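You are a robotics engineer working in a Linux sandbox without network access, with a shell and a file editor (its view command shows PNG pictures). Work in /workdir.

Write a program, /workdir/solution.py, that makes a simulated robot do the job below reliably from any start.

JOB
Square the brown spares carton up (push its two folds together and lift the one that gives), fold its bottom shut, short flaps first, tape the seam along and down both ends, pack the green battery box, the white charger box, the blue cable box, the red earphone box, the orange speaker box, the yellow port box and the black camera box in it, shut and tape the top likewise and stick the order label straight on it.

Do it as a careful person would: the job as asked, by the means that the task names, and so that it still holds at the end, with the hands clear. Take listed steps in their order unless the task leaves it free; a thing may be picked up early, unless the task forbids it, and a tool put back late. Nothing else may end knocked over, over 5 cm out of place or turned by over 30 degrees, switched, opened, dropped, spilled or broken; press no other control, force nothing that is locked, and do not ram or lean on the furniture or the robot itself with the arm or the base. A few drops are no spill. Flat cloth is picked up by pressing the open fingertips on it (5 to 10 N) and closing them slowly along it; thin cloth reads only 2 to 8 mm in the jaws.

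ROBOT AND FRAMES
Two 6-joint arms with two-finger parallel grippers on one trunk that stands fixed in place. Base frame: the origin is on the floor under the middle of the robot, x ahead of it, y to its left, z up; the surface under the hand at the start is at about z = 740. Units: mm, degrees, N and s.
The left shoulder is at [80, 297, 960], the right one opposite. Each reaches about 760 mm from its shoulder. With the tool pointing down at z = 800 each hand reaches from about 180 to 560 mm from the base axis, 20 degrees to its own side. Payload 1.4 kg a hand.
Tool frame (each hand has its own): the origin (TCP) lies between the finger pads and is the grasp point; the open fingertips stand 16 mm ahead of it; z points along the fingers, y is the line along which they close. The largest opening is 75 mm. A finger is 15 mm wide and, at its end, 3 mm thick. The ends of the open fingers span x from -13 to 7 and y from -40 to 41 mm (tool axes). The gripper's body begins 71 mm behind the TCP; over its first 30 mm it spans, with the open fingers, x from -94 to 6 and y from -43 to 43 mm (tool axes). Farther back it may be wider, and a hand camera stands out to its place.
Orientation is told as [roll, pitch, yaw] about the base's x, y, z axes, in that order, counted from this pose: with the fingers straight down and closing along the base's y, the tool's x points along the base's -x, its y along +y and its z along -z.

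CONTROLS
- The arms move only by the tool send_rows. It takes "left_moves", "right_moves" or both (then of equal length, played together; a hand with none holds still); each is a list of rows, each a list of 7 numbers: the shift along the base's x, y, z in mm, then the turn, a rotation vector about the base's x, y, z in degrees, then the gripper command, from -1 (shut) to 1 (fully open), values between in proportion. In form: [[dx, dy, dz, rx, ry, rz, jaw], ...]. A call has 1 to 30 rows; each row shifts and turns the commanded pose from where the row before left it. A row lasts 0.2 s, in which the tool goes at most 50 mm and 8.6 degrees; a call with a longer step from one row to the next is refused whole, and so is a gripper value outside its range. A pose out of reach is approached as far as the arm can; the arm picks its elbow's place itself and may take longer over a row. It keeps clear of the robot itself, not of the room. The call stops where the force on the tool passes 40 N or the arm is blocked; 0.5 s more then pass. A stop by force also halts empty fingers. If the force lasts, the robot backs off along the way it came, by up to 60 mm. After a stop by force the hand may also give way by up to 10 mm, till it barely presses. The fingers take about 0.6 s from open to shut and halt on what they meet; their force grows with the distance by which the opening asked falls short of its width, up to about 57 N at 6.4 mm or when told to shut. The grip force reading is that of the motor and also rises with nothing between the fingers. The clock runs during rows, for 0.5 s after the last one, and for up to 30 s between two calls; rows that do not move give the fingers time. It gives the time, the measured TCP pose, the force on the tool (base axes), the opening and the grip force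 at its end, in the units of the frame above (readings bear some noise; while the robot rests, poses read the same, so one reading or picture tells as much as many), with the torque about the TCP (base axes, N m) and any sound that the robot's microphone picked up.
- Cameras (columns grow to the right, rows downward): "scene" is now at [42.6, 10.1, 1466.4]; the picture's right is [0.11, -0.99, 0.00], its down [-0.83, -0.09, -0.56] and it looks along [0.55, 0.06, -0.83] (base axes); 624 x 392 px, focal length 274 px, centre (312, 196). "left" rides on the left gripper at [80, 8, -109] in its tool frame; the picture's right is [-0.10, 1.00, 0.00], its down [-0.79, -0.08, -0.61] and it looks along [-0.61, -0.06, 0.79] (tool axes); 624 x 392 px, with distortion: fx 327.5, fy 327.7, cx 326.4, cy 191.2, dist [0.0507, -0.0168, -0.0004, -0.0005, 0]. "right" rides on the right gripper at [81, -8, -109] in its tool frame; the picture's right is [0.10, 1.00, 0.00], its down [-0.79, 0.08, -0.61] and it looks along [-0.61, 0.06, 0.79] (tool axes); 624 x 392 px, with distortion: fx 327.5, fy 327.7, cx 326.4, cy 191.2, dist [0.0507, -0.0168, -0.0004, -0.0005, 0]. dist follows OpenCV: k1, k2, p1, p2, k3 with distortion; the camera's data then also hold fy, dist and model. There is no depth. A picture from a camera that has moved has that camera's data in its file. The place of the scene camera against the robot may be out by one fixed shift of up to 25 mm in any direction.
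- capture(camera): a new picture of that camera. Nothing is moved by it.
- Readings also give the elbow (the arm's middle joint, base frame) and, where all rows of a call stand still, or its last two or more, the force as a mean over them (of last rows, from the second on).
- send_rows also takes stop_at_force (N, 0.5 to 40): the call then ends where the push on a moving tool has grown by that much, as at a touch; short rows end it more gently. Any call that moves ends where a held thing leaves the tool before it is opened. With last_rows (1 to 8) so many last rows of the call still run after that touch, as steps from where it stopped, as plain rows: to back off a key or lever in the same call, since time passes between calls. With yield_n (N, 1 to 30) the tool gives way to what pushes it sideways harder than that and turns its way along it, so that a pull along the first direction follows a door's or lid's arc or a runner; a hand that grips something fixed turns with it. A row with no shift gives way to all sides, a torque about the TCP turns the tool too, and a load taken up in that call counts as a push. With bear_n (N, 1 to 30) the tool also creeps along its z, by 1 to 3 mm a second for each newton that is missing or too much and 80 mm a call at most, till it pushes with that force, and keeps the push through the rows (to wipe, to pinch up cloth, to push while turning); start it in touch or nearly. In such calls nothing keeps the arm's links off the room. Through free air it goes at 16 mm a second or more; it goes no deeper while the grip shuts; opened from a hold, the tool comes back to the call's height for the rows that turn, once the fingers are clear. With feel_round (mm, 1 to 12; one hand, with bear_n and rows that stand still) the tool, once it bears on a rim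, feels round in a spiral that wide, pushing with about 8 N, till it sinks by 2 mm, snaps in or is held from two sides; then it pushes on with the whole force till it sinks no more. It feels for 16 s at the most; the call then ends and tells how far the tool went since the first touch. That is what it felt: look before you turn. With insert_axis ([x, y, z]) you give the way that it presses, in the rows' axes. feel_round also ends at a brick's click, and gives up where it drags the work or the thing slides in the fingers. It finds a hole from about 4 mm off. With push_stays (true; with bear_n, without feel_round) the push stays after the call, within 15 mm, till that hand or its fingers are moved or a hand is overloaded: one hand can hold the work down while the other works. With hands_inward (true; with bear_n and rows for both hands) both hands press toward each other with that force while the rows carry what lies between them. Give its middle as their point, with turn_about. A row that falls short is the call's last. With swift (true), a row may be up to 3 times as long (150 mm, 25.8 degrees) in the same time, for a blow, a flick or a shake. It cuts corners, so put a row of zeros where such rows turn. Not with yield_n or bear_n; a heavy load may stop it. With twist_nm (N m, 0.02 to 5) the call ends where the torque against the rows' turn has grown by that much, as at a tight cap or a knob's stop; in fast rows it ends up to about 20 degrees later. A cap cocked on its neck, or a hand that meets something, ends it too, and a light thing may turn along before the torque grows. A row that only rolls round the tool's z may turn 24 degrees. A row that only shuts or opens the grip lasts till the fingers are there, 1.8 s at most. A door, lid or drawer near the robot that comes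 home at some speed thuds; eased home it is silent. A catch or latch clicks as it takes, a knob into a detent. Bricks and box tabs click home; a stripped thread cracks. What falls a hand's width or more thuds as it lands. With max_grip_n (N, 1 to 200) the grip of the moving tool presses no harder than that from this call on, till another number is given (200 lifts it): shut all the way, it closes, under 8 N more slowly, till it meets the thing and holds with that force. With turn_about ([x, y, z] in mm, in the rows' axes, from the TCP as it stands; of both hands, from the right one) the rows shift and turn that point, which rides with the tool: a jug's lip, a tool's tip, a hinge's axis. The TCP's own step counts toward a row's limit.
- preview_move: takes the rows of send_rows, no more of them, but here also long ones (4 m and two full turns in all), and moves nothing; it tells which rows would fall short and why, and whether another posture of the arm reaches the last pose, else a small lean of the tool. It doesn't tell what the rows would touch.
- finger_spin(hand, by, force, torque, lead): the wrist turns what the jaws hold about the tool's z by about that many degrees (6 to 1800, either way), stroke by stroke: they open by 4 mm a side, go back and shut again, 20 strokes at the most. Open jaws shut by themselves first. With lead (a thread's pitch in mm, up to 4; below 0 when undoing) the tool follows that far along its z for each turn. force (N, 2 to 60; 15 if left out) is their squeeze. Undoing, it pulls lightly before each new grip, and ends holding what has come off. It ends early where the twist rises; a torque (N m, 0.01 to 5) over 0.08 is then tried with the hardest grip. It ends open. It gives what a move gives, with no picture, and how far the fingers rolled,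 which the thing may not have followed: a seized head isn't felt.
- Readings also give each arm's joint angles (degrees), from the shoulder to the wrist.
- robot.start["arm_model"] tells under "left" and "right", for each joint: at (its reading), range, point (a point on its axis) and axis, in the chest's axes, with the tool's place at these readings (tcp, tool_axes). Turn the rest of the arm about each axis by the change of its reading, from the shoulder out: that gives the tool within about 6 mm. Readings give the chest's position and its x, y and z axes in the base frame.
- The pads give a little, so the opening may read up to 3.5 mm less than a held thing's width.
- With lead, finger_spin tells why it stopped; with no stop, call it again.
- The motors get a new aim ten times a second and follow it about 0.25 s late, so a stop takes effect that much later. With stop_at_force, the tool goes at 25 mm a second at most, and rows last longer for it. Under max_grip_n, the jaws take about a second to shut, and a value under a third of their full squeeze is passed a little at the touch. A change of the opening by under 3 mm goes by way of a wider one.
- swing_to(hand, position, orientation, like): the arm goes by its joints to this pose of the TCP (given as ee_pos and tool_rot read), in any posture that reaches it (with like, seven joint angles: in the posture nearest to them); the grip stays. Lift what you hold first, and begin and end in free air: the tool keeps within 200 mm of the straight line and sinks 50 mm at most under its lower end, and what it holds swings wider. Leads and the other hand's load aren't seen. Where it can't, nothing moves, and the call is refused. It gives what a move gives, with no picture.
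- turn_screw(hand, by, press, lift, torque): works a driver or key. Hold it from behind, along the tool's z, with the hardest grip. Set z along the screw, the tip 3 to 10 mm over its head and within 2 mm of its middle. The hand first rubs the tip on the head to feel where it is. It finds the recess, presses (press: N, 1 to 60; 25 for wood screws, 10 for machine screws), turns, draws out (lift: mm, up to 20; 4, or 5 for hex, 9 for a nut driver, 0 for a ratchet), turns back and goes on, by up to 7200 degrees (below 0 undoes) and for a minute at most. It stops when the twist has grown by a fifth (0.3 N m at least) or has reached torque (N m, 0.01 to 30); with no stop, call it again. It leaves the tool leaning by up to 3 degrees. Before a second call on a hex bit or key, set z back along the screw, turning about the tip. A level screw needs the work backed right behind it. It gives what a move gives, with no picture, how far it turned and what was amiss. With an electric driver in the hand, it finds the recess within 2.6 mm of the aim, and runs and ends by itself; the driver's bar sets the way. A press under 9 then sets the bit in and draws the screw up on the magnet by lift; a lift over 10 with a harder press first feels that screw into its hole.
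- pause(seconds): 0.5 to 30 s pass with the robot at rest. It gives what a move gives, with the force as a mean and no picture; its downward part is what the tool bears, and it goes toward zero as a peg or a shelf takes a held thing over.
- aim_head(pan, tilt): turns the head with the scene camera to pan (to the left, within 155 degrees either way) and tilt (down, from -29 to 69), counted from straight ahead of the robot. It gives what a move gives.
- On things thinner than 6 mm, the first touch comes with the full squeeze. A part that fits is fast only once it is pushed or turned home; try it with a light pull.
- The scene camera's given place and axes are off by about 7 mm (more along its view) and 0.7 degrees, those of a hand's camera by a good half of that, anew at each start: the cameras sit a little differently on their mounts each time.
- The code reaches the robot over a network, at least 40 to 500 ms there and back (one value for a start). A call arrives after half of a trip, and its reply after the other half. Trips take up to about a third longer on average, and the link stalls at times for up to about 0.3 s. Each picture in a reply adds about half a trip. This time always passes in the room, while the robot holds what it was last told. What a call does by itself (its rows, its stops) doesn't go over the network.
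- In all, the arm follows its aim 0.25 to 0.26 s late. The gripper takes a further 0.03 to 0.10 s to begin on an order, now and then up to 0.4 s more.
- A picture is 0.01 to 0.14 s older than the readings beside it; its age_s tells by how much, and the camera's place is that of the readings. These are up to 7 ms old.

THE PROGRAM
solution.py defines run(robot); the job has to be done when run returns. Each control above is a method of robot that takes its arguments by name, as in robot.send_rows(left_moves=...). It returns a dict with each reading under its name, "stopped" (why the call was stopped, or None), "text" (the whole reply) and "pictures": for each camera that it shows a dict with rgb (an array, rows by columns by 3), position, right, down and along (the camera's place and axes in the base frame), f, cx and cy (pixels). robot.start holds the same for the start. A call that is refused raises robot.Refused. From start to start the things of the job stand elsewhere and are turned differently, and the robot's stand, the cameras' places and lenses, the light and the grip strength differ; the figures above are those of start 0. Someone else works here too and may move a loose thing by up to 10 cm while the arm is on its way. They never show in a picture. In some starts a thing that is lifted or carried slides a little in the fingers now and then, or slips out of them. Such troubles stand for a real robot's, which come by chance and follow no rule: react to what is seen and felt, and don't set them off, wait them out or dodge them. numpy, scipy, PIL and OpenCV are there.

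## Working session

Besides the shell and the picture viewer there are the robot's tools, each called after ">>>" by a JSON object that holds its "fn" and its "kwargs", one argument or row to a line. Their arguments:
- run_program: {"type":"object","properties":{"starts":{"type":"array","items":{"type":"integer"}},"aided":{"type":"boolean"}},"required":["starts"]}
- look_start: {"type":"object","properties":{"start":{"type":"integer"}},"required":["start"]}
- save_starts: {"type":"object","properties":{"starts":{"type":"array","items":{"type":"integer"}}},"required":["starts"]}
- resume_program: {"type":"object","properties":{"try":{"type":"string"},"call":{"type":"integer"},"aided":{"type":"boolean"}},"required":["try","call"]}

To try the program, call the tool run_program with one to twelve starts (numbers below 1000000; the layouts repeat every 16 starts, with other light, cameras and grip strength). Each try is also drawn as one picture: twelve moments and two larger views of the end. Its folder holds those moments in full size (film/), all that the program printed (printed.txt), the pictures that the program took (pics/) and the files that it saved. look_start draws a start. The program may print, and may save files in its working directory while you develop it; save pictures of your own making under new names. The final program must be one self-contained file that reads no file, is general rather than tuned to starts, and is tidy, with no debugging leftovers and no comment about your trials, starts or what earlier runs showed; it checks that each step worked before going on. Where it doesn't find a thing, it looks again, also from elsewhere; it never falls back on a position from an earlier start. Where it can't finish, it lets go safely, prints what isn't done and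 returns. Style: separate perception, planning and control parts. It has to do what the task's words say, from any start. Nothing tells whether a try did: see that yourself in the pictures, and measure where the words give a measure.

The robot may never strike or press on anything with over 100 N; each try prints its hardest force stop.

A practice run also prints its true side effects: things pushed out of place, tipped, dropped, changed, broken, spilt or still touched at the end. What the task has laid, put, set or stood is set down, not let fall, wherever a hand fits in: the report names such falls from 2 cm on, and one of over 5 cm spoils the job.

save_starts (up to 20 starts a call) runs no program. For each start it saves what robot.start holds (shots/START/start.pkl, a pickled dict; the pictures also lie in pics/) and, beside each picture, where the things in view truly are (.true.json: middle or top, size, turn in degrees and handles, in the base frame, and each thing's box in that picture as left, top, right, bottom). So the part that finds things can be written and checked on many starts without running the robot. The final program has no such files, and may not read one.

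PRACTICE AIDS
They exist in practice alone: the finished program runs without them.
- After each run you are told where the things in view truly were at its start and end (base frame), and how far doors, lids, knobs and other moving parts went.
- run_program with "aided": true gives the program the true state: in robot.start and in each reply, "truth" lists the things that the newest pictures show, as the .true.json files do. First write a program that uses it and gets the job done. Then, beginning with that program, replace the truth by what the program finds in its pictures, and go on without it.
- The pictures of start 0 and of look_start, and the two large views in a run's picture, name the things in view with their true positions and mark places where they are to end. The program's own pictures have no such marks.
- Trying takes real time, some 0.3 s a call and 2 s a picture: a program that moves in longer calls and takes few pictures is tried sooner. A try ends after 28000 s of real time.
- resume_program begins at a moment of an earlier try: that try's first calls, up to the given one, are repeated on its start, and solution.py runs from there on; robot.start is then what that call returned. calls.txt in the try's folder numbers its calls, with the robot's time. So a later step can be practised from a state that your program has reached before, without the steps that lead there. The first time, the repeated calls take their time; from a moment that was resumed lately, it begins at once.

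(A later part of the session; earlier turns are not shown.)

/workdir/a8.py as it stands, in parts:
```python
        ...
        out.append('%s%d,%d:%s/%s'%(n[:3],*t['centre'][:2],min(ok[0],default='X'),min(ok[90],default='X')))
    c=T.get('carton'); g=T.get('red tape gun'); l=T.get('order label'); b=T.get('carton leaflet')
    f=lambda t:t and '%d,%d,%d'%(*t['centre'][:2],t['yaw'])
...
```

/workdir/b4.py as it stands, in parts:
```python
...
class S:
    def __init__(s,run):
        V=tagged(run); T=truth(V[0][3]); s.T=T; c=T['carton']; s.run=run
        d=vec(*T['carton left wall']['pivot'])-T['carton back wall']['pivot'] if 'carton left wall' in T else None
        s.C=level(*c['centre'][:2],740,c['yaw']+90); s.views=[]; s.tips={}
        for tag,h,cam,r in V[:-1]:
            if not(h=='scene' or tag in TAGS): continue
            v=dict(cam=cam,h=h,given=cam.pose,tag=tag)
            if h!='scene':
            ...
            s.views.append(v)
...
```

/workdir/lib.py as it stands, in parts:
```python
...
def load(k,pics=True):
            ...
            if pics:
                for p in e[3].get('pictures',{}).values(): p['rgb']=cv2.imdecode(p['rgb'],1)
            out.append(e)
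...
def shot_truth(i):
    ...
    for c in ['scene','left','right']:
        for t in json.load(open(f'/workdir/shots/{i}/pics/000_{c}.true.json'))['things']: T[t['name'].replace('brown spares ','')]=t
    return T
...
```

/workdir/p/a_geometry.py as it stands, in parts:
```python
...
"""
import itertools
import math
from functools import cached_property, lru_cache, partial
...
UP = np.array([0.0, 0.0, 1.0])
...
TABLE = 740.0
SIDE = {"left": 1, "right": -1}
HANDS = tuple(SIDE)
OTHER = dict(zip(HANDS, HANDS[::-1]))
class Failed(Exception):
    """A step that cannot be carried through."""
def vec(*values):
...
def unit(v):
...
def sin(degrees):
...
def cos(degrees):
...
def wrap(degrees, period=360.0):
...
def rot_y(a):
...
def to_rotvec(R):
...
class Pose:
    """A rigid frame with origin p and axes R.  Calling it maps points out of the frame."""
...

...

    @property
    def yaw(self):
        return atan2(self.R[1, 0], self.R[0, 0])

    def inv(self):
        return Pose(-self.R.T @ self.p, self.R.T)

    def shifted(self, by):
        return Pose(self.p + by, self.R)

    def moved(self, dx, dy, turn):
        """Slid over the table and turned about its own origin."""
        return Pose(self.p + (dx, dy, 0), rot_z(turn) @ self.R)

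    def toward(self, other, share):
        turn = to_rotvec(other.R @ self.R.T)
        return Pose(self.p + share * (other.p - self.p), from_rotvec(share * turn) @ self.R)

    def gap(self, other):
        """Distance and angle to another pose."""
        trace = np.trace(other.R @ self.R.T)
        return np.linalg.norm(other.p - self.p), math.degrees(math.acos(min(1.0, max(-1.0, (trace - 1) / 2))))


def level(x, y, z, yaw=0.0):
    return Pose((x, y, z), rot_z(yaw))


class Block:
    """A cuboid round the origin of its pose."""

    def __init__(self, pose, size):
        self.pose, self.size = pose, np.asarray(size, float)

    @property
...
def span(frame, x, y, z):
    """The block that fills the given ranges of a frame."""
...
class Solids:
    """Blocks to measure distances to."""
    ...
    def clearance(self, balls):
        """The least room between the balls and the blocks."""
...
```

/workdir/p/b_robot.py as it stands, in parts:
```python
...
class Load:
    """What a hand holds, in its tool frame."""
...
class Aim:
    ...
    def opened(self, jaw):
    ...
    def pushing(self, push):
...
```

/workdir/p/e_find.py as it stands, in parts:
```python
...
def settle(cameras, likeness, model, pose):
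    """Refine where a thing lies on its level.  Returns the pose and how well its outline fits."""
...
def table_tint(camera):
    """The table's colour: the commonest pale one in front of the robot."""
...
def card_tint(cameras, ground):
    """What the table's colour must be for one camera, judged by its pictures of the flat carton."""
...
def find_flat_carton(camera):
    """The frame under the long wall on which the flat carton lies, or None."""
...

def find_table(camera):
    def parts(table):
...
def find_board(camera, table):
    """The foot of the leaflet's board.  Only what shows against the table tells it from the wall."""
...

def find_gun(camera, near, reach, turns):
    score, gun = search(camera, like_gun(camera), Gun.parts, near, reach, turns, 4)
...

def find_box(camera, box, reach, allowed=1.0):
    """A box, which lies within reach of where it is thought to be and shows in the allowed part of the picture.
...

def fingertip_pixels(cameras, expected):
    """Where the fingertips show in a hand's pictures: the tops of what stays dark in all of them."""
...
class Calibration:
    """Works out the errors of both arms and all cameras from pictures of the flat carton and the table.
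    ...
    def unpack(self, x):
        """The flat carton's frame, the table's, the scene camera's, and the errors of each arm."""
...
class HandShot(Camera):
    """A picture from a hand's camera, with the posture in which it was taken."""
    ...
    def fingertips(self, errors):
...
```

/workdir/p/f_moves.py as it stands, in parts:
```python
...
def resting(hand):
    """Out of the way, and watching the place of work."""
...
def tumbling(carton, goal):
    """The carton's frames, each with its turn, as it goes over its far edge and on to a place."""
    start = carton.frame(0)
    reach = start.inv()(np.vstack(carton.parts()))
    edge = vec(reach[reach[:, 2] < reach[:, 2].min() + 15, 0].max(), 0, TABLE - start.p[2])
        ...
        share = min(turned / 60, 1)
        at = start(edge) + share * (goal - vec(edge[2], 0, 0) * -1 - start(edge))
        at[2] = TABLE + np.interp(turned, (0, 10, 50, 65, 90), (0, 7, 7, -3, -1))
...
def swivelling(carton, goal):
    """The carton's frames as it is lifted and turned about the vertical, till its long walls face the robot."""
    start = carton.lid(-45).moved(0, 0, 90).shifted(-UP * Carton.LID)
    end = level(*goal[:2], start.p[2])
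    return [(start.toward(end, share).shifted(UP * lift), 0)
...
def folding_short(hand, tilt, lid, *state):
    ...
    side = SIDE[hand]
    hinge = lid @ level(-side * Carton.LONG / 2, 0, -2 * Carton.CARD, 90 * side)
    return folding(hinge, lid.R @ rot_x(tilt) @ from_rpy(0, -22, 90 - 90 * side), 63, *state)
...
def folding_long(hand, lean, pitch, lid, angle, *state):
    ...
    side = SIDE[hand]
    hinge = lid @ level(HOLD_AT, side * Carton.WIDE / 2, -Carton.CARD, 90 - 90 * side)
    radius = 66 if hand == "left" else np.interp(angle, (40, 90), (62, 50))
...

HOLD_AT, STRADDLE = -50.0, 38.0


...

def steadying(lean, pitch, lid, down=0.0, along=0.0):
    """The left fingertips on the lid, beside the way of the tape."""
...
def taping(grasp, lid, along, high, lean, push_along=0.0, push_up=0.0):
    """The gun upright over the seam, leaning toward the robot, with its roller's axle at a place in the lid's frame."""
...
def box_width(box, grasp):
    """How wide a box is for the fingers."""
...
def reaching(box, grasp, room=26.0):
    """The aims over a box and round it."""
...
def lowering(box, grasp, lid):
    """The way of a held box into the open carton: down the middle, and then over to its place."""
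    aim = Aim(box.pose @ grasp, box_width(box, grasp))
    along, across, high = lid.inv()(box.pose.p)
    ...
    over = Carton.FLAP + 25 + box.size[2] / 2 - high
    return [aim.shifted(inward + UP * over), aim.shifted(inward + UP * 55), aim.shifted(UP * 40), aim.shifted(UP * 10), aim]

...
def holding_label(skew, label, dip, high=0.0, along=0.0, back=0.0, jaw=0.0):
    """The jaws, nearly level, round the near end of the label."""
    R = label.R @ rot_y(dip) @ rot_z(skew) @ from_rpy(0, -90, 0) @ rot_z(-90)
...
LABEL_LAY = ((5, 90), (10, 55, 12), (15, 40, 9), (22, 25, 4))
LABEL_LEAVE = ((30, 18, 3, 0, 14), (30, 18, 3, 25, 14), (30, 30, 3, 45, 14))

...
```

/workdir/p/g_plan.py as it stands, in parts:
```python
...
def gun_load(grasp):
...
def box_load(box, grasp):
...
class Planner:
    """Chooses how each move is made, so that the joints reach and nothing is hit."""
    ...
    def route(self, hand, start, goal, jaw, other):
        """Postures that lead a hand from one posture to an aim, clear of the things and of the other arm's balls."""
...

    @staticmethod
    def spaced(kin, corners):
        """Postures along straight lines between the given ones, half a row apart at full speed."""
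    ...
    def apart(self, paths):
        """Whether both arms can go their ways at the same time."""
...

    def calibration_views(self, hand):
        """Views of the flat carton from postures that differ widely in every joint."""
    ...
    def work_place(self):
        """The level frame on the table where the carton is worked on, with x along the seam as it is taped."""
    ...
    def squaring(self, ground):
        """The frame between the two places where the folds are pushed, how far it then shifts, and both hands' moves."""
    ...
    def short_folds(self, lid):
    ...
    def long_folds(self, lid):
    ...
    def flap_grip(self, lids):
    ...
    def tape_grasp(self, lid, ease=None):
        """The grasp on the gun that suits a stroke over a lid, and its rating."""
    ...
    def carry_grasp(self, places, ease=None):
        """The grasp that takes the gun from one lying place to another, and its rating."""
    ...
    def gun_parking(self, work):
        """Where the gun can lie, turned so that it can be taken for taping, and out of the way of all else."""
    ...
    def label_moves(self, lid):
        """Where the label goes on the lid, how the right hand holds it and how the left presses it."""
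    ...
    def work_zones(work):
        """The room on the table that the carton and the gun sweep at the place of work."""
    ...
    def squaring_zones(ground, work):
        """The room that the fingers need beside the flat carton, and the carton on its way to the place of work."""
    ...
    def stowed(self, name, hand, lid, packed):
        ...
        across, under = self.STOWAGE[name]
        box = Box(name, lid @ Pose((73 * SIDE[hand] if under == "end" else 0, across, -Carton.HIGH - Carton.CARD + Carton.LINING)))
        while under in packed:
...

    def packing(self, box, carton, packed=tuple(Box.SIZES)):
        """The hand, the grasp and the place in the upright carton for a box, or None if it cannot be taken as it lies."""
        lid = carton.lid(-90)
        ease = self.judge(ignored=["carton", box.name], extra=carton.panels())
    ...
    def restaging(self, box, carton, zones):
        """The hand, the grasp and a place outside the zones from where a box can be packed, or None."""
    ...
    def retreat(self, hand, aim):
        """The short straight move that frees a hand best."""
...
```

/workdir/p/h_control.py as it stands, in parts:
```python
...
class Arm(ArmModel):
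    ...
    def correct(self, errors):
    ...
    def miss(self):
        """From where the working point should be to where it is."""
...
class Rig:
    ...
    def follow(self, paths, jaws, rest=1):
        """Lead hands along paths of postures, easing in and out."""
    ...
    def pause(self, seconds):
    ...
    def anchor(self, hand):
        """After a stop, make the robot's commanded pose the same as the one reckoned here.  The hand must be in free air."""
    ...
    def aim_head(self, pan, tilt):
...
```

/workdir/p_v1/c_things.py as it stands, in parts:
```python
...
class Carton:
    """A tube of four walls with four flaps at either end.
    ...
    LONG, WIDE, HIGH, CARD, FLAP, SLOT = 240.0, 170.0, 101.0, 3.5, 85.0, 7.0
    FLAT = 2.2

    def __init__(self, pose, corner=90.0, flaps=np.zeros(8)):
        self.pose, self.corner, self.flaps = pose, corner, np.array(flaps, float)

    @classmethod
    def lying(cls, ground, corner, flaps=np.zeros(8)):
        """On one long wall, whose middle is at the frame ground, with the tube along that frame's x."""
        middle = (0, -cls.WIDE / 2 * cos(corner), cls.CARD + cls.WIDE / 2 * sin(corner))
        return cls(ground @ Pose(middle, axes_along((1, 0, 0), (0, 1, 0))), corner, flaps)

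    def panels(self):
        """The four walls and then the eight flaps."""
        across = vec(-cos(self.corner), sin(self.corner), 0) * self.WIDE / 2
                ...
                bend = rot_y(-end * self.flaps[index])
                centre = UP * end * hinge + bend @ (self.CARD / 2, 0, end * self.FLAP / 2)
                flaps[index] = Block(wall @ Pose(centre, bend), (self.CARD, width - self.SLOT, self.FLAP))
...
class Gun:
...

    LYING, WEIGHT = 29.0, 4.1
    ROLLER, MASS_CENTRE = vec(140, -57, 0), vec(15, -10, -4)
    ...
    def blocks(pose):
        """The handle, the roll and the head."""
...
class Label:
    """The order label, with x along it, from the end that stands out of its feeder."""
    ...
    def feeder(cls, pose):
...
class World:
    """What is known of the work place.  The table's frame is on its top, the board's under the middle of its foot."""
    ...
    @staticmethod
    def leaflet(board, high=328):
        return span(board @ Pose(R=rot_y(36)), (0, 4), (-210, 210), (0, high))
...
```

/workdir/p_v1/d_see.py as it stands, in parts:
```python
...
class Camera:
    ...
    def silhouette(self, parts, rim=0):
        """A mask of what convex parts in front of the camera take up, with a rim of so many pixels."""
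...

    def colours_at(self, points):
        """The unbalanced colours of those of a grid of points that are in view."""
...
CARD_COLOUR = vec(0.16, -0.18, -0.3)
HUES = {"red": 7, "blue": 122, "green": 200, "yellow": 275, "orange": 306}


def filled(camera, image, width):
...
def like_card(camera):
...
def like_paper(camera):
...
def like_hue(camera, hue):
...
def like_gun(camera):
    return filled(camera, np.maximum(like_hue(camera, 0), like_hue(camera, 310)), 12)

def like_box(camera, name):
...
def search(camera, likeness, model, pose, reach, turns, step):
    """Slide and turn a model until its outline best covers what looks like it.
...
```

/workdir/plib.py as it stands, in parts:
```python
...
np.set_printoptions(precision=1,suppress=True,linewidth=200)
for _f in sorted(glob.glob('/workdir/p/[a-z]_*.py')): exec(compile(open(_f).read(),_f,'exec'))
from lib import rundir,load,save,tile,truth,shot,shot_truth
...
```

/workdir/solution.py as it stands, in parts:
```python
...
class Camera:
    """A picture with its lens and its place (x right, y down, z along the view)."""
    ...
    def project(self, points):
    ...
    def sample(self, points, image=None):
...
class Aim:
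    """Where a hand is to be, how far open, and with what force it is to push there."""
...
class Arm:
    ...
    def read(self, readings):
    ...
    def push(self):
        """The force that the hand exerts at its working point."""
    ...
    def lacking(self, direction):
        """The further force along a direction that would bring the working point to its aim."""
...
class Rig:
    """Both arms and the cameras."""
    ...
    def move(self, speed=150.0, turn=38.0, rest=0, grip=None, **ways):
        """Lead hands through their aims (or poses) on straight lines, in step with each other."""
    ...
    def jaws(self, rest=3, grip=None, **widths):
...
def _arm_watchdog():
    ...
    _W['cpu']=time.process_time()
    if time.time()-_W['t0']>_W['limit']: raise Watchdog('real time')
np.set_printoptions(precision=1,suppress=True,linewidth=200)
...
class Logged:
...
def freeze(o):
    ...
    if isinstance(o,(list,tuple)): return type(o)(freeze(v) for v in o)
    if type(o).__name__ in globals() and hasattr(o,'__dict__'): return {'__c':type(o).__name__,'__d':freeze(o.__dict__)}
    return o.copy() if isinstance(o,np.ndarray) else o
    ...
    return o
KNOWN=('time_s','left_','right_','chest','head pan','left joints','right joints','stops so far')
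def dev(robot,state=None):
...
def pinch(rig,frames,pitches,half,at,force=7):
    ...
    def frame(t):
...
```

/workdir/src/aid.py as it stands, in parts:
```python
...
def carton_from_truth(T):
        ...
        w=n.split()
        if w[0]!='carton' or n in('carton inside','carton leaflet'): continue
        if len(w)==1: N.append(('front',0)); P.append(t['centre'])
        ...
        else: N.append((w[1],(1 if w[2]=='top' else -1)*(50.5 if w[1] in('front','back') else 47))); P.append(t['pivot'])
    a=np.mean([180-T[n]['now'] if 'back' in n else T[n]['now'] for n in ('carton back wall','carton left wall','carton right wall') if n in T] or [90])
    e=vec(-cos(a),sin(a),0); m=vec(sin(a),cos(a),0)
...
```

```bash
cd /workdir; cat > ed.py <<'E'
def sub(f,a,b,n=1):
    f=[g for g in __import__('glob').glob('/workdir/p/'+f+'_*.py')][0] if len(f)==1 else f
    s=open(f).read(); assert s.count(a)==n,(f,a[:60],s.count(a)); open(f,'w').write(s.replace(a,b))
def cut(f,a,b,new):
    """replace from the start of a up to (not including) b"""
    f=[g for g in __import__('glob').glob('/workdir/p/'+f+'_*.py')][0] if len(f)==1 else f
    s=open(f).read(); assert s.count(a)==1,(f,a[:60],s.count(a)); i=s.index(a); j=s.index(b,i+len(a)) if b else len(s); open(f,'w').write(s[:i]+new+s[j:])
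E
python3 - <<'E'
from ed import *
sub('c','''    FLAT = 2.2

''','''    LID, FLAT = (HIGH + CARD) / 2, 2.2

''')
sub('c','''    def panels(self):
''','''    @property
    def ground(self):
        """The frame under the long wall on which it lies."""
        middle = self.across((0, self.WIDE / 2 * cos(self.corner), 0))
        return level(*middle[:2], TABLE, self.across.yaw)

    @property
    def across(self):
        """The level frame in its middle, with y along the long walls and to the left."""
        return level(*self.pose.p, 20 + wrap(self.pose.yaw + 70, 180))

    @property
    def lid(self):
        """The level frame on its upper end as that would be when shut, with x along the seam and to the right."""
        return self.across.moved(0, 0, -90).shifted(UP * self.LID)

    @property
    def upper(self):
        """Which of the flaps are those of its upper end."""
        return slice(0, 4) if self.pose.R[2, 2] > 0 else slice(4, 8)

    def at(self, pose):
        return Carton(pose, self.corner, self.flaps)

    def folded(self, *upper):
        carton = self.at(self.pose)
        carton.flaps[self.upper] = upper
        return carton

    def on_table(self):
        return self.at(self.pose.shifted(UP * (TABLE - np.vstack(self.parts())[:, 2].min())))

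    def panels(self):
''')
sub('c',"centre = UP * end * hinge + bend @ (self.CARD / 2, 0, end * self.FLAP / 2)","centre = (self.CARD / 2, 0, end * hinge) + bend[:, 2] * end * self.FLAP / 2")
sub('c','high=328','high=300')
sub('f','    start = carton.frame(0)\n','    start = carton.across\n')
sub('f','(goal - vec(edge[2], 0, 0) * -1 - start(edge))','(goal + (edge[2], 0, 0) - start(edge))')
sub('f','    start = carton.lid(-45).moved(0, 0, 90).shifted(-UP * Carton.LID)\n','    start = carton.across\n')
sub('f','-2 * Carton.CARD, 90 * side','-1.5 * Carton.CARD, 90 * side')
sub('f','-Carton.CARD, 90 - 90 * side','-0.5 * Carton.CARD, 90 - 90 * side')
sub('g','carton.lid(-90)','carton.lid')
cut('g','        box = Box(name, lid @','    def packing','''        along, high = (73 * SIDE[hand], 2 * Carton.CARD) if under == "end" else (0, Carton.CARD)
        while under in packed:
            high += Box.SIZES[under][2]
            under = self.STOWAGE[under][1]
        return Box(name, lid @ Pose((along, across, high + Box.SIZES[name][2] / 2 - 2 * Carton.LID)))

''')
sub('a','import itertools\n','import copy\nimport itertools\n')
sub('d','''    def colours_at(self''','''    def without(self, parts):
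        """The same picture, with what convex parts hide left out."""
        camera = copy.copy(self)
        camera.free = self.free * (1 - self.silhouette(parts, 2))
        return camera

    def colours_at(self''')
sub('e','''def find_table(camera):''','''def find_carton(cameras, guesses, reach):
    """The opened carton: the guess that suits the first picture best, fitted to all of them; or None."""
    seen = like_card(cameras[0])

    def searched(guess):
        parts = [guess.pose.inv()(part) for part in guess.parts()]
        score, pose = search(cameras[0], seen, lambda pose: [pose(part) for part in parts], guess.pose, reach, range(-30, 31, 6), 6)
        return score, guess.at(pose)
    score, carton = max(map(searched, guesses), key=lambda found: found[0])
    standing = abs(carton.pose.R[2, 2]) > 0.5
    upper = carton.flaps[carton.upper]

    def varied(x):
        other = Carton(carton.pose.moved(*x[:3]), carton.corner + x[3], carton.flaps)
        rise = Carton.WIDE / 2 * (sin(other.corner) - sin(carton.corner))
        return other.folded(*(upper + x[4:] * (upper < 60))) if standing else other.at(other.pose.shifted(UP * rise))
    x, quality = fit(cameras, like_card, lambda x: varied(x).parts(), (15, 15, 8, 6, 5, 5, 5, 5)[:8 if standing else 4], (14, 8, 4, 3))
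    trace("carton", len(cameras), score, quality, varied(x))
    return varied(x) if quality > 0.3 else None


def find_table(camera):''')
cut('e','def find_gun(','def find_box(','''def find_gun(cameras, near, reach, turns):
    score, gun = max((search(camera, like_gun(camera), Gun.parts, near, reach, turns, 4) for camera in cameras), key=lambda found: found[0])
    gun, quality = settle(cameras, like_gun, Gun.parts, gun)
    trace("gun", len(cameras), score, quality, gun)
    return gun if score > 0.25 and quality > 0.4 else None


def find_label(camera, near, reach, turns):
    score, label = search(camera, like_paper(camera), Label.parts, near, reach, turns, 3)
    label, quality = settle([camera], like_paper, Label.parts, label)
    trace("label", score, quality, label)
    return label if score > 0.45 and quality > 0.4 else None


''')
cut('e','def find_box(','def fingertip_pixels','''def find_box(camera, box, reach):
    """A box that lies within reach of where it is thought to be.  Returns a score (1 at best) and the box in its place."""
    def parts(pose):
        return [box.at(pose).corners]
    seen, pose = like_box(camera, box.name), box.pose
    if reach > 40:
        pose = search(camera, seen, parts, pose, reach, range(0, 180, 30), 4)[1]
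    score, pose = search(camera, seen, parts, Pose(pose.p, box.pose.R), 10 if reach > 40 else reach, range(-90, 90, 5), 1.5)
    x, _ = fit([camera], lambda _: seen, lambda x: parts(pose.moved(*x)), (3, 3, 4), (4, 3, 2))
    return score, box.at(pose.moved(*x))


def find_boxes(camera, world, names):
    """Those of the named boxes that show on the table."""
    known = [World.leaflet(world.board).corners, Label.feeder(world.feeder).corners, *Label.parts(world.feeder), *world.carton.parts(),
             *Gun.parts(world.gun), Gun.blocks(world.gun)[2].corners]
    camera = camera.without(known)
    camera.free *= camera.silhouette(World.tiles(world.table), 1)
    found = [find_box(camera, Box(name, world.table.shifted(UP * Box.SIZES[name][2] / 2)), 500) for name in names]
    trace("boxes", *found)
    return {box.name: box for score, box in found if score > 0.5}


def tape_share(cameras, points):
    """How much of a line of points on the carton shows tape in the picture that has the most of it."""
    return max((sample(like_hue(camera, TAPE_HUE) * camera.free, camera.project(points[None])) > 0.4).mean() for camera in cameras)


''')
sub('d','"orange": 306}\n','"orange": 306}\nTAPE_HUE = 310\n')
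sub('d','like_hue(camera, 310)','like_hue(camera, TAPE_HUE)')
sub('c','''    @staticmethod
    def leaflet''','''    @classmethod
    def tiles(cls, table):
        """The room in which boxes may lie on the table, in small parts."""
        xs, ys = (np.linspace(-size / 2, size / 2, 7) for size in cls.TABLE_SIZE[:2])
        return [span(table, x, y, (0, 35)).corners for x in zip(xs, xs[1:]) for y in zip(ys, ys[1:])]

    @staticmethod
    def leaflet''')
E
cat > p/i_job.py <<'E'
# ======================================================================================================
# The job
# ======================================================================================================

class Worker:
    """The robot's plain skills: getting about, looking, and taking things up and putting them down."""

    HEAD_AIMS = ((-5, 58), (15, 55), (-25, 55))
    BOX_GRIP, FULL_GRIP = 30, 200

    def __init__(self, robot):
        self.rig, self.world = Rig(robot), World()
        self.arms = self.rig.arms
        self.planner = Planner(self.world, self.arms)
        self.tints, self.scene_slip = {}, Pose()
        self.taken_from = {}

    # ---- getting about

    def travel(self, rest=0, **goals):
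        """Bring hands to aims through free air: together if they can, or else in the order given."""
        balls = {hand: arm.balls(arm.wanted, arm.width) for hand, arm in self.arms.items()}
        paths = {}
        for hand, goal in goals.items():
            arm = self.arms[hand]
            if max(arm.aim.pose.gap(goal.pose)) > 0.5 or arm.aim.jaw != goal.jaw:
                paths[hand] = self.planner.route(hand, arm.wanted, goal, max(arm.width, goal.jaw), balls[OTHER[hand]])
                balls[hand] = arm.balls(paths[hand][-1], goal.jaw)
        for group in [paths] if len(paths) == 2 and self.planner.apart(paths) else [{hand: paths[hand]} for hand in paths]:
            self.rig.follow(group, {hand: goal.jaw for hand, goal in goals.items()}, rest)

    def go_alone(self, hand, goal):
        """Bring one hand to a halt at an aim, with the other at rest."""
        self.travel(3, **{OTHER[hand]: resting(OTHER[hand]), hand: goal})

    def rest(self):
        self.travel(3, **{hand: resting(hand) for hand in HANDS})

    def withdraw(self):
        """From wherever a step broke off: ease off, draw back, lay down what is held where it came from, and rest."""
        for hand, arm in self.arms.items():
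            if arm.load.blocks and arm.width < 5:
                arm.load = Load()
            if not arm.load.blocks and arm.aim.jaw < arm.width - 1:
                self.rig.jaws(hand, min(arm.width + 12, OPEN))
        self.rig.move(**{hand: Aim(arm.pose, arm.aim.jaw) for hand, arm in self.arms.items()})
        self.rig.move(speed=70, **{hand: self.planner.retreat(hand, arm.aim) for hand, arm in self.arms.items()})
        for hand in sorted(HANDS, key=lambda hand: len(self.arms[hand].load.blocks)):
            self.rig.anchor(hand)
            if self.arms[hand].load.blocks:
                self.put(hand, self.taken_from[hand])
            self.travel(3, **{hand: resting(hand)})

    # ---- looking

    def look(self, name):
        picture = self.rig.picture(name)
        if name in self.arms:
            arm = self.arms[name]
            camera = HandShot(picture, name, arm.mount, arm.lead, arm.width)
            camera.pose = camera.place(arm.errors)
        else:
            camera = Camera(picture)
            camera.pose = camera.pose @ self.scene_slip
        camera.tint = self.tints.get(name, camera.tint)
        return camera.without([part for hand, arm in self.arms.items() if hand != name for part in arm.kin.parts(arm.angles, arm.width)])

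    def look_from_rest(self):
        self.rest()
        return [self.look(name) for name in ("scene", *HANDS)]

    def look_closely(self, hand, target, distance):
        self.go_alone(hand, self.planner.view(hand, target, distance))
        return self.look(hand)

    def look_round(self, hands=HANDS):
        """Pictures of the table, one by one as they are needed: by the head, and then from over each part of it."""
        self.rest()
        yield self.look("scene")
        for hand in hands:
            for x, y in ((-170, 330), (50, 330), (30, 60), (-200, 60)):
                yield self.look_closely(hand, self.world.table((x, y * SIDE[hand], 0)), 420)

    def calibrate(self):
        """Find the flat carton and the table, and by them the errors of the arms and the cameras."""
        world = self.world
        self.rest()
        self.scene_slip = Pose()
        for pan, tilt in self.HEAD_AIMS:
            self.rig.aim_head(pan, tilt)
            scene = self.look("scene")
            scene.tint = self.tints["scene"] = table_tint(scene)
            ground = find_flat_carton(scene)
            if ground is not None:
                break
        else:
            raise Failed("the flat carton is not to be seen")
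        world.carton, world.table = Carton.lying(ground, Carton.FLAT), find_table(scene)
        world.board = find_board(scene, world.table)
        shots = {hand: [] for hand in HANDS}
        for hand in HANDS:
            for view in self.planner.calibration_views(hand):
                self.go_alone(hand, view)
                shots[hand].append(self.look(hand))
            self.tints[hand] = card_tint(shots[hand], ground)
            for shot in shots[hand]:
                shot.tint = self.tints[hand]
        calibration = Calibration(scene, shots, ground, world.table)
        trace("calibration", [len(s) for s in shots.values()], calibration.quality, calibration)
        if calibration.quality < 0.75:
            raise Failed("the pictures of the carton do not agree")
        ground, world.table, place, errors = calibration.unpack(calibration.x)
        world.carton, self.scene_slip = Carton.lying(ground, Carton.FLAT), calibration.first[2].inv() @ place
        for hand, arm in self.arms.items():
            arm.correct(errors[hand])

    def seek(self, what, find, hands=HANDS):
        """What find makes of the first picture round the table in which it finds anything."""
        for camera in self.look_round(hands):
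            found = find(camera)
            if found:
                return found
        raise Failed(f"{what} is not to be seen")

    def seek_gun(self):
        near = self.world.table @ Pose((-100, -250, Gun.LYING))
        self.world.gun = self.seek("the tape gun", lambda camera: find_gun(
            [camera.without(self.world.carton.parts())], near, 260, range(-40, 131, 8)), HANDS[::-1])

    def seek_label(self):
        near, leaflet = self.world.table @ level(100, -300, Label.FEEDER_HIGH, -40), World.leaflet(self.world.board).corners
        self.world.feeder = self.seek("the label", lambda camera: find_label(camera.without([leaflet]), near, 160, range(-60, 61, 5)), ["right"])

    def seek_boxes(self, names):
        def find(camera):
            self.world.boxes.update(find_boxes(camera, self.world, [name for name in names if name not in self.world.boxes]))
            return all(name in self.world.boxes for name in names)
        self.seek("a box", find)

    def see_carton(self, *guesses):
        """Find the carton, which is much like one of the guesses.  Returns the pictures."""
        cameras = self.look_from_rest()
        for first, reach in ((0, 120), (1, 250), (2, 250)):
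            carton = find_carton(cameras[first:] + cameras[:first], guesses or [self.world.carton], reach)
            if carton is not None:
                self.world.carton = carton
                return cameras
        raise Failed("the carton is not to be seen as it should be")

    def check_carton(self):
        """Make sure that the carton is still where it was last seen."""
        carton = find_carton([self.look("scene")], [self.world.carton], 120)
        if carton is not None and np.linalg.norm(carton.pose.p - self.world.carton.pose.p) > 15:
            raise Failed("the carton has moved")

    # ---- taking and putting

    def take(self, hand, way, width, load, grip):
        """Go down a way, grip a thing of that width at its end, and lift it."""
        self.rig.move(speed=70, rest=1, **{hand: way})
        if abs(self.rig.jaws(hand, 0.0, grip) - width) > 8:
            self.rig.jaws(hand, way[-1].jaw)
            raise Failed(f"the {hand} hand has missed its grasp")
        trace("took", hand, width)
        self.arms[hand].load, self.taken_from[hand] = load, way
        self.rig.move(speed=90, **{hand: [way[-1].shifted(UP * 15).opened(0), way[0].opened(0)]})

    def put(self, hand, way):
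        """Carry what is held to the start of a way, set it down at its end, and come back open."""
        shut = [aim.opened(0) for aim in way]
        self.travel(**{hand: shut[0]})
        self.rig.move(speed=100, **{hand: shut[1:-1] + [shut[-1].shifted(UP * 10)]})
        self.rig.move(speed=25, **{hand: shut[-1].shifted(-UP)})
        trace("put", hand)
        self.arms[hand].load = Load()
        self.rig.move(rest=3, **{hand: [shut[-1], shut[-1], way[-1]]})
        self.rig.move(speed=100, **{hand: way[-2::-1]})

    def take_box(self, name, plan):
        """Take up a box as plan(box) tells.  Returns the hand, the grasp and the place of that plan, or None if there is none."""
        boxes = self.world.boxes
        for _ in range(4):
            if name not in boxes:
                self.seek_boxes([name])
            planned, chosen = boxes[name], plan(boxes[name])
            if chosen is None:
                return None
            hand, grasp, _ = chosen
            self.go_alone(hand, reaching(planned, grasp)[0])
            score, box = find_box(self.look(hand), boxes.pop(name), 30)
            trace("box", (score, box))
            if score < 0.45:
                continue
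            if max(box.pose.gap(planned.pose)) < 15:
                self.take(hand, reaching(box, grasp), box_width(box, grasp), box_load(box, grasp), self.BOX_GRIP)
                return chosen
            boxes[name] = box
        raise Failed(f"the {name} box is never where it was seen")

    def take_gun(self, grasp):
        """Take up the gun with the right hand."""
        def way():
            aim = Aim(self.world.gun @ grasp, 48)
            return [aim.shifted(UP * 90), aim]
        self.travel(3, right=way()[0])
        cameras = [self.look(name).without(self.world.carton.parts()) for name in ("scene", "right")]
        gun = find_gun(cameras, self.world.gun, 20, (-4, 0, 4))
        if gun is None or max(gun.gap(self.world.gun)) > 15:
            self.world.gun = None
            raise Failed("the gun has moved")
        self.world.gun = gun
        taking, self.world.gun = way(), None
        self.take("right", taking, Gun.HANDLE, gun_load(grasp), self.FULL_GRIP)

    def put_gun(self, grasp, place):
        aim = Aim(place @ grasp, 50)
        self.put("right", [aim.shifted(UP * 90), aim])
        self.world.gun = place


class Job(Worker):
    """The steps of the job.  Each one checks its outcome, and can be begun again if it fails."""

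    TRIES = 3

    def __init__(self, robot):
        super().__init__(robot)
        self.work = self.gun_home = self.gun_parking = None
        self.packed = []

    def steps(self):
        def closing(end):
            return [(f"fold the short flaps of the {end}", self.fold_short), (f"turn the {end}'s seam to the gun", self.turn_seam),
                    ("lay the tape gun ready", lambda: self.move_gun(self.gun_parking)), (f"shut and tape the {end}", self.tape)]
        return [("calibrate the arms and cameras", self.calibrate), ("find the things", self.survey), ("clear the place of work", self.clear),
                ("square the carton up", self.square), ("stand the carton bottom up", partial(self.stand, -1)), *closing("bottom"),
                ("stand the carton upright", partial(self.stand, 1)),
                *[(f"pack the {name} box", partial(self.pack, name)) for name in Planner.STOWAGE], *closing("top"),
                ("stick the label on", self.label), ("put the tape gun back", lambda: self.move_gun(self.gun_home))]

    def run(self):
        steps = self.steps()
        for index, (name, step) in enumerate(steps):
            if trace("step", self, index, name): continue
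            try:
                self.attempt(step)
            except Failed as trouble:
                print(f"Stopped, as {trouble}. Not done: {'; '.join(name for name, _ in steps[index:])}.")
                return
        print("The order is packed, taped and labelled.")

    def attempt(self, step):
        for tries_left in range(self.TRIES - 1, -1, -1):
            try:
                return step()
            except Failed as trouble:
                trace("failed", trouble)
                self.withdraw()
                if not tries_left:
                    raise
            if self.work is not None:
                self.see_carton()
                self.seek_gun()

    # ---- getting ready

    def survey(self):
        self.rest()
        self.world.board = find_board(self.look("scene"), self.world.table)
        self.seek_gun()
        self.seek_label()
        self.seek_boxes(Box.SIZES)
        self.work, self.gun_home = self.planner.work_place(), self.world.gun
        self.gun_parking = self.planner.gun_parking(self.work)

    def zones(self):
        """The room on the table that has to stay clear of boxes."""
        flat = Planner.squaring_zones(self.world.carton.ground, self.work) if self.world.carton.corner < 45 else []
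        return Planner.work_zones(self.work) + [Block(block.pose, block.size + 20) for block in Gun.blocks(self.gun_parking)] + flat

    def clear(self):
        """Move each box that would be in the way, or could not be packed from where it lies."""
        upright = Carton(level(*self.work.p + UP * Carton.LID, 90), flaps=(0, 0, 0, 0, 90, 90, 90, 90))
        for name in sorted(Box.SIZES, key=lambda name: self.world.boxes[name].pose.p[0] if name in self.world.boxes else 0):
            self.stage(name, upright, self.zones())

    def stage(self, name, carton, zones):
        """Bring a box to lie outside the zones, and so that it can be packed into the carton."""
        boxes = self.world.boxes
        for _ in range(4):
            if name not in boxes:
                self.seek_boxes([name])
            if Solids(zones).clearance(boxes[name].balls) > 0 and self.planner.packing(boxes[name], carton):
                return
            trace("staging", name)
            chosen = self.take_box(name, lambda box: self.planner.restaging(box, carton, zones))
            if chosen:
                hand, grasp, place = chosen
                self.put(hand, reaching(place, grasp, 16))
            else:
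                hand, place = self.slide(boxes[name])
            self.rig.pause(0.5)
            score, boxes[name] = find_box(self.look(hand), place, 120)
            trace("box", (score, boxes[name]))
            if score < 0.45:
                del boxes[name]
        raise Failed(f"the {name} box cannot be brought within reach")

    def slide(self, box):
        """Draw a box nearer with the fingertips.  Returns the hand and the box where it should have got to."""
        hand, on_top, place = self.planner.slide(box)
        self.go_alone(hand, on_top(box, 0, 45))
        score, seen = find_box(self.look(hand), box, 30)
        if score > 0.45 and np.linalg.norm(seen.pose.p - box.pose.p) < 15:
            self.rig.move(speed=40, **{hand: [on_top(seen, 0, 10), on_top(seen, 1), on_top(seen, 4), on_top(seen, 4)]})
            self.rig.move(speed=40, rest=1, **{hand: on_top(place, 4)})
            self.rig.move(speed=70, **{hand: [on_top(place), on_top(place, 0, 45)]})
        return hand, place

    # ---- squaring and turning the carton

    def square(self):
        carton = self.world.carton
        first, last, brace, cage = self.planner.squaring(carton.ground)
        if carton.corner < 60:
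            self.push_folds(first, last, brace, cage)
            begin, top = 95, 135
        else:
            last, begin, top = first, carton.corner - 5, 142
            self.go_alone("right", cage(last, begin, 0, 0, 0, 45))
            self.rig.move(right=cage(last, begin))
        # The card springs back, so it is bent well past square and held there.
        self.rig.move(speed=60, right=[cage(last, corner, np.interp(corner, (95, 125), (3, 0)), np.interp(corner, (100, 140), (8, 4)))
                                       for corner in np.linspace(begin, top, 5)])
        trace("overbent", "right")
        self.rig.pause(20)
        self.rig.move(speed=60, right=[cage(last, top - back, 0, max(3 - back / 12, 0)) for back in range(10, 51, 10)]
                      + [cage(last, top - 50, 0, 0, 30, 50)])
        self.world.carton = Carton.lying(last @ first.inv() @ carton.ground, 90)
        self.see_carton(*[Carton.lying(self.world.carton.ground, corner) for corner in (90, 65, 35, Carton.FLAT)])
        if abs(self.world.carton.corner - 92) > 9:
            raise Failed("the carton does not stay square")

    def push_folds(self, first, last, brace, cage):
        """Push the flat carton's folds together, and lift the one that gives until the walls stand."""
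        def squeeze(*states, ground=first, high=0.0, rest=0):
            self.rig.move(speed=50, turn=20, rest=rest, left=[brace(ground, max(corner, begin), force, 0, high) for corner, force in states],
                          right=[cage(ground, max(corner, begin), force) for corner, force in states])
            trace("squeezed", *HANDS)
        begin = self.world.carton.corner
        self.travel(2, left=brace(first, begin, 0, 8, 50), right=cage(first, begin, 0, 0, 12, 60))
        self.check_carton()
        self.rig.move(speed=80, left=brace(first, begin, 0, 7, 12), right=cage(first, begin, 0, 0, 12, 10))
        self.rig.move(speed=30, left=brace(first, begin, 0, 3), right=cage(first, begin, 0, 0, 12))
        trace("down", *HANDS)
        squeeze((2, 3), (2, 3), (2, 6), (2, 6), rest=1)
        if begin < 12:
            squeeze((6, 10), (12, 12), (12, 16), (12, 20), (12, 24), rest=4)
        if max(np.linalg.norm(arm.miss) for arm in self.arms.values()) > 30:
            raise Failed("the fingers have slipped off the carton's folds")
        squeeze(*[state for state in ((16, 22), (22, 18), (30, 12), (40, 9), (50, 6), (60, 5)) if state[0] > begin])
        squeeze((60, 5), high=20)
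        squeeze((70, 4), (80, 4), (95, 3.5), ground=last, high=20)
        held = cage(last, 95, 3, 8)
        self.rig.move(left=[self.arms["left"].aim, brace(last, 95, 0, 25, 40), brace(last, 95, 0, 130, 150)], right=held)

    def stand(self, up):
        """Turn the carton over between the fingertips until its top points up (1) or down (-1)."""
        for _ in range(6):
            carton = self.world.carton
            askew = abs(carton.across.yaw) > 28
            if carton.pose.R[2, 2] * up > 0.5 and not askew:
                return
            frames = (swivelling if askew else tumbling)(carton, self.work.p)
            self.carry(frames)
            held = frames[0][0].inv() @ carton.pose
            guesses = [carton.at(frames[-1][0] @ Pose(R=rot_y(more)) @ held).on_table() for more in (0, -90, 90)]
            self.world.carton = guesses[0]
            self.see_carton(*guesses[:2 if carton.flaps.max() < 60 else 3])
        raise Failed("the carton does not come to stand as it should")

    def carry(self, frames):
        """Pinch the carton by its short walls and take it through frames."""
        pinches = self.planner.pinches(frames)

        def ways(*states):
            return {hand: [pinch(*state) for state in states] for hand, pinch in pinches.items()}
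        first, last = frames[0], frames[-1]
        self.travel(2, **{hand: way[0] for hand, way in ways((*first, 0, 35)).items()})
        self.check_carton()
        self.rig.move(speed=35, **ways((*first, 0, 8), (*first, 0, 2), (*first, 2), (*first, 4), (*first, 7), (*first, 7)))
        trace("pinched", *HANDS)
        if (self.arms["right"].miss - self.arms["left"].miss) @ first[0].R[:, 1] > 30:
            raise Failed("the fingers have missed the carton's walls")
        self.rig.move(speed=80, turn=20, **ways(*[(*frame, 7) for frame in frames]))
        trace("carried", *HANDS)
        self.rig.move(speed=45, **ways((*last, 2), (*last, 0, 4), (*last, 0, 35)))

    # ---- shutting and taping an end

    def fold_short(self):
        """Fold the short flaps in, well past shut, and hold them there so that they come to rest shut."""
        lid = self.world.carton.lid
        folds = self.planner.short_folds(lid)

        def ways(states):
            return {hand: [fold(lid, *state) for state in states] for hand, fold in folds.items()}
        self.travel(2, **{hand: way[0] for hand, way in ways(SHORT_FOLD).items()})
        self.check_carton()
        self.rig.move(speed=65, **ways(SHORT_FOLD))
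        trace("overbent", *HANDS)
        self.rig.pause(12)
        self.rig.move(speed=100, **ways(SHORT_RELEASE))
        standing, self.world.carton = self.world.carton, self.world.carton.folded(90, 90, 0, 0)
        self.see_carton(self.world.carton, standing)
        if self.world.carton.flaps[standing.upper][:2].min() < 60:
            raise Failed("the short flaps do not stay down")

    def turn_seam(self):
        """Draw the carton by a long flap to where the gun can be run over it."""
        for _ in range(3):
            carton = self.world.carton
            goal = Pose((*self.work.p[:2], carton.lid.p[2]), self.work.R)
            far, turn = carton.lid.gap(goal)
            if far < 25 and turn < 7:
                return
            lids = [carton.lid.toward(goal, share) for share in np.linspace(0, 1, 5)]
            grip = self.planner.flap_grip(lids)
            self.go_alone("left", grip(lids[0], 45, 50))
            self.rig.move(speed=80, left=grip(lids[0], 0, 50))
            if self.rig.jaws("left", 0.0, self.FULL_GRIP) > 0.7:
                trace("flap", "left")
                self.rig.move(speed=60, turn=20, rest=1, left=[grip(lid) for lid in lids])
                self.world.carton = carton.at(goal @ carton.lid.inv() @ carton.pose)
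            self.rig.jaws("left", 50)
            self.rig.move(left=self.arms["left"].aim.shifted(UP * 50))
            self.see_carton(self.world.carton, carton)
        raise Failed("the carton does not follow its flap")

    def move_gun(self, place):
        for _ in range(3):
            far, turn = self.world.gun.gap(place)
            if far < 20 and turn < 8:
                return
            grasp, _ = self.planner.carry_grasp([self.world.gun, place])
            self.take_gun(grasp)
            self.put_gun(grasp, place)
            self.seek_gun()
        raise Failed("the gun does not come to lie in its place")

    def fold_long(self, lid):
        """Fold both long flaps down, and leave the left hand holding them.  Returns that hand's aim."""
        folds = self.planner.long_folds(lid)
        self.travel(2, **{hand: fold(lid, 0, 0, 40) for hand, fold in folds.items()})
        self.check_carton()
        self.rig.move(speed=60, **{hand: fold(lid, 0, 0, 8) for hand, fold in folds.items()})
        forces = dict.fromkeys(HANDS, 4.0)
        for angle in (8, 20, 35, 50, 65, 80, 90):
            self.rig.move(speed=50, **{hand: fold(lid, angle, forces[hand], 4) for hand, fold in folds.items()})
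            trace("long", angle, *HANDS)
            forces = {hand: np.clip(forces[hand] + 0.8 * arm.lacking(unit(arm.aim.push)), 2, 10) for hand, arm in self.arms.items()}
        if max(arm.miss[2] for arm in self.arms.values()) > 15:
            raise Failed("the long flaps do not go down")
        self.world.carton = self.world.carton.folded(90, 90, 90, 90)
        straddle = partial(straddling, folds["left"].args[-1], lid)
        self.rig.move(speed=40, rest=2, left=[straddle(*state) for state in STRADDLE])
        off = self.arms["right"].aim.pushing((0, 0, 0))
        self.rig.move(speed=80, right=[off, off.shifted(lid.R @ (0, -60, 40))])
        trace("held", "left")
        return self.arms["left"].aim

    def tape(self):
        lid = self.world.carton.lid
        grasp, _ = self.planner.tape_grasp(lid)
        steady = self.planner.steady(lid)

        def stroke(states):
            return [taping(grasp, lid, *state) for state in states]

        def holding(*pushes):
            return [hold.pushing(hold.push + lid.R[:, 0] * push) for push in pushes]
        hold = self.fold_long(lid)
        self.take_gun(grasp)
        self.travel(right=stroke(TAPE_APPROACH)[0])
        self.rig.move(speed=60, rest=1, right=stroke(TAPE_APPROACH))
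        trace("stroke", lid, "near")
        self.rig.move(rest=2, right=stroke(TAPE_STICK), left=holding(1, 2, 3))
        trace("stroke", lid, "stuck")
        self.rig.move(speed=35, right=stroke(TAPE_UP), left=holding(3, 1, 0))
        trace("stroke", lid, "up")
        if "rip" not in self.rig.heard:
            raise Failed("the tape has not taken on the carton")
        # The tape now holds the flaps, so the left hand can make way for the gun.
        aside = [hold.pushing(-UP * 3), hold.shifted(lid.R @ (-5, 0, 12)), hold.shifted(lid.R @ (-20, 80, 20)),
                 steady().shifted(lid.R @ (-40, 40, 25)), steady().shifted(UP * 12)]
        self.rig.move(speed=100, left=aside)
        self.rig.move(speed=40, left=[steady(2), steady(6), steady(10)])
        self.rig.move(speed=60, right=stroke(TAPE_ALONG))
        trace("stroke", lid, "along")
        self.rig.move(speed=30, right=stroke(TAPE_ROUND), left=steady(14))
        trace("stroke", lid, "round")
        self.rig.move(speed=35, right=stroke(TAPE_DOWN), left=[steady(14, -1), steady(14, -2), steady(14, -3)])
        trace("stroke", lid, "down")
        for aim in stroke(TAPE_CUT):
            self.rig.move(turn=15, right=aim)
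            if "snap" in self.rig.heard:
                break
        trace("stroke", lid, "cut")
        self.rig.move(speed=50, right=stroke(TAPE_LEAVE), left=steady(14))
        self.rig.move(speed=80, left=[steady(), steady().shifted(lid.R @ (0, 60, 60))])
        self.travel(left=resting("left"))
        self.put_gun(grasp, self.gun_parking)
        cameras, lid = self.see_carton(), self.world.carton.lid
        end = Carton.LONG / 2 + Carton.CARD
        shares = [tape_share(cameras, lid(np.linspace(*line, 40))) for line in (((-115, 0, 0), (115, 0, 0)), ((-end, 0, -6), (-end, 0, -32)))]
        trace("taped", shares)
        if min(shares) < 0.85:
            raise Failed("the tape does not cover the seam")

    # ---- packing and labelling

    def pack(self, name):
        carton = self.world.carton
        self.stage(name, carton, [])
        chosen = self.take_box(name, lambda box: self.planner.packing(box, carton, self.packed))
        if chosen is None:
            raise Failed(f"the {name} box cannot be taken as it lies")
        hand, grasp, place = chosen
        self.check_carton()
        self.put(hand, lowering(place, grasp, carton.lid))
        self.rig.pause(0.5)
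        score, box = find_box(self.look(hand), place, 30)
        trace("packed", (score, box), carton.lid.inv()(box.pose.p))
        self.packed.append(name)

    def label(self):
        label = find_label(self.look_closely("right", self.world.feeder.p, 300), self.world.feeder, 110, range(-30, 31, 3))
        if label is None:
            raise Failed("the label is not on its feeder")
        self.world.feeder = label
        place, hold, dab = self.planner.label_moves(self.world.carton.lid)

        def way(frame, states):
            return [hold(frame, *state) for state in states]
        self.travel(right=way(label, LABEL_APPROACH)[0])
        self.rig.move(speed=80, right=way(label, LABEL_APPROACH[:2]))
        self.rig.move(speed=30, rest=1, right=way(label, LABEL_APPROACH[2:]))
        trace("round label", "right")
        self.rig.move(rest=3, right=way(label, LABEL_LIFT[:1]))
        self.rig.move(speed=80, right=way(label, LABEL_LIFT))
        self.travel(2, right=way(place, LABEL_LAY)[0], left=dab(45, 60, 60))
        self.check_carton()
        self.rig.move(speed=40, right=way(place, LABEL_LAY))
        self.rig.move(speed=50, rest=2, left=[dab(42, 0, 22), dab(42, 0, 1), dab(42, 0, 0, 5)])
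        leaving = way(place, LABEL_LEAVE)
        self.rig.move(speed=40, rest=3, right=[leaving[0].opened(0), leaving[0]])
        self.rig.move(speed=30, right=leaving)
        self.travel(right=resting("right"))
        last = (42, 0)
        for spot in LABEL_DABS:
            self.rig.move(speed=70, rest=1, left=[dab(*last), dab(*last, 12), dab(*spot, 12), dab(*spot), dab(*spot, 0, 5)])
            last = spot
        self.rig.move(speed=70, left=[dab(*last), dab(*last, 60)])
        stuck = find_label(self.see_carton()[0], place, 40, range(-30, 31, 3))
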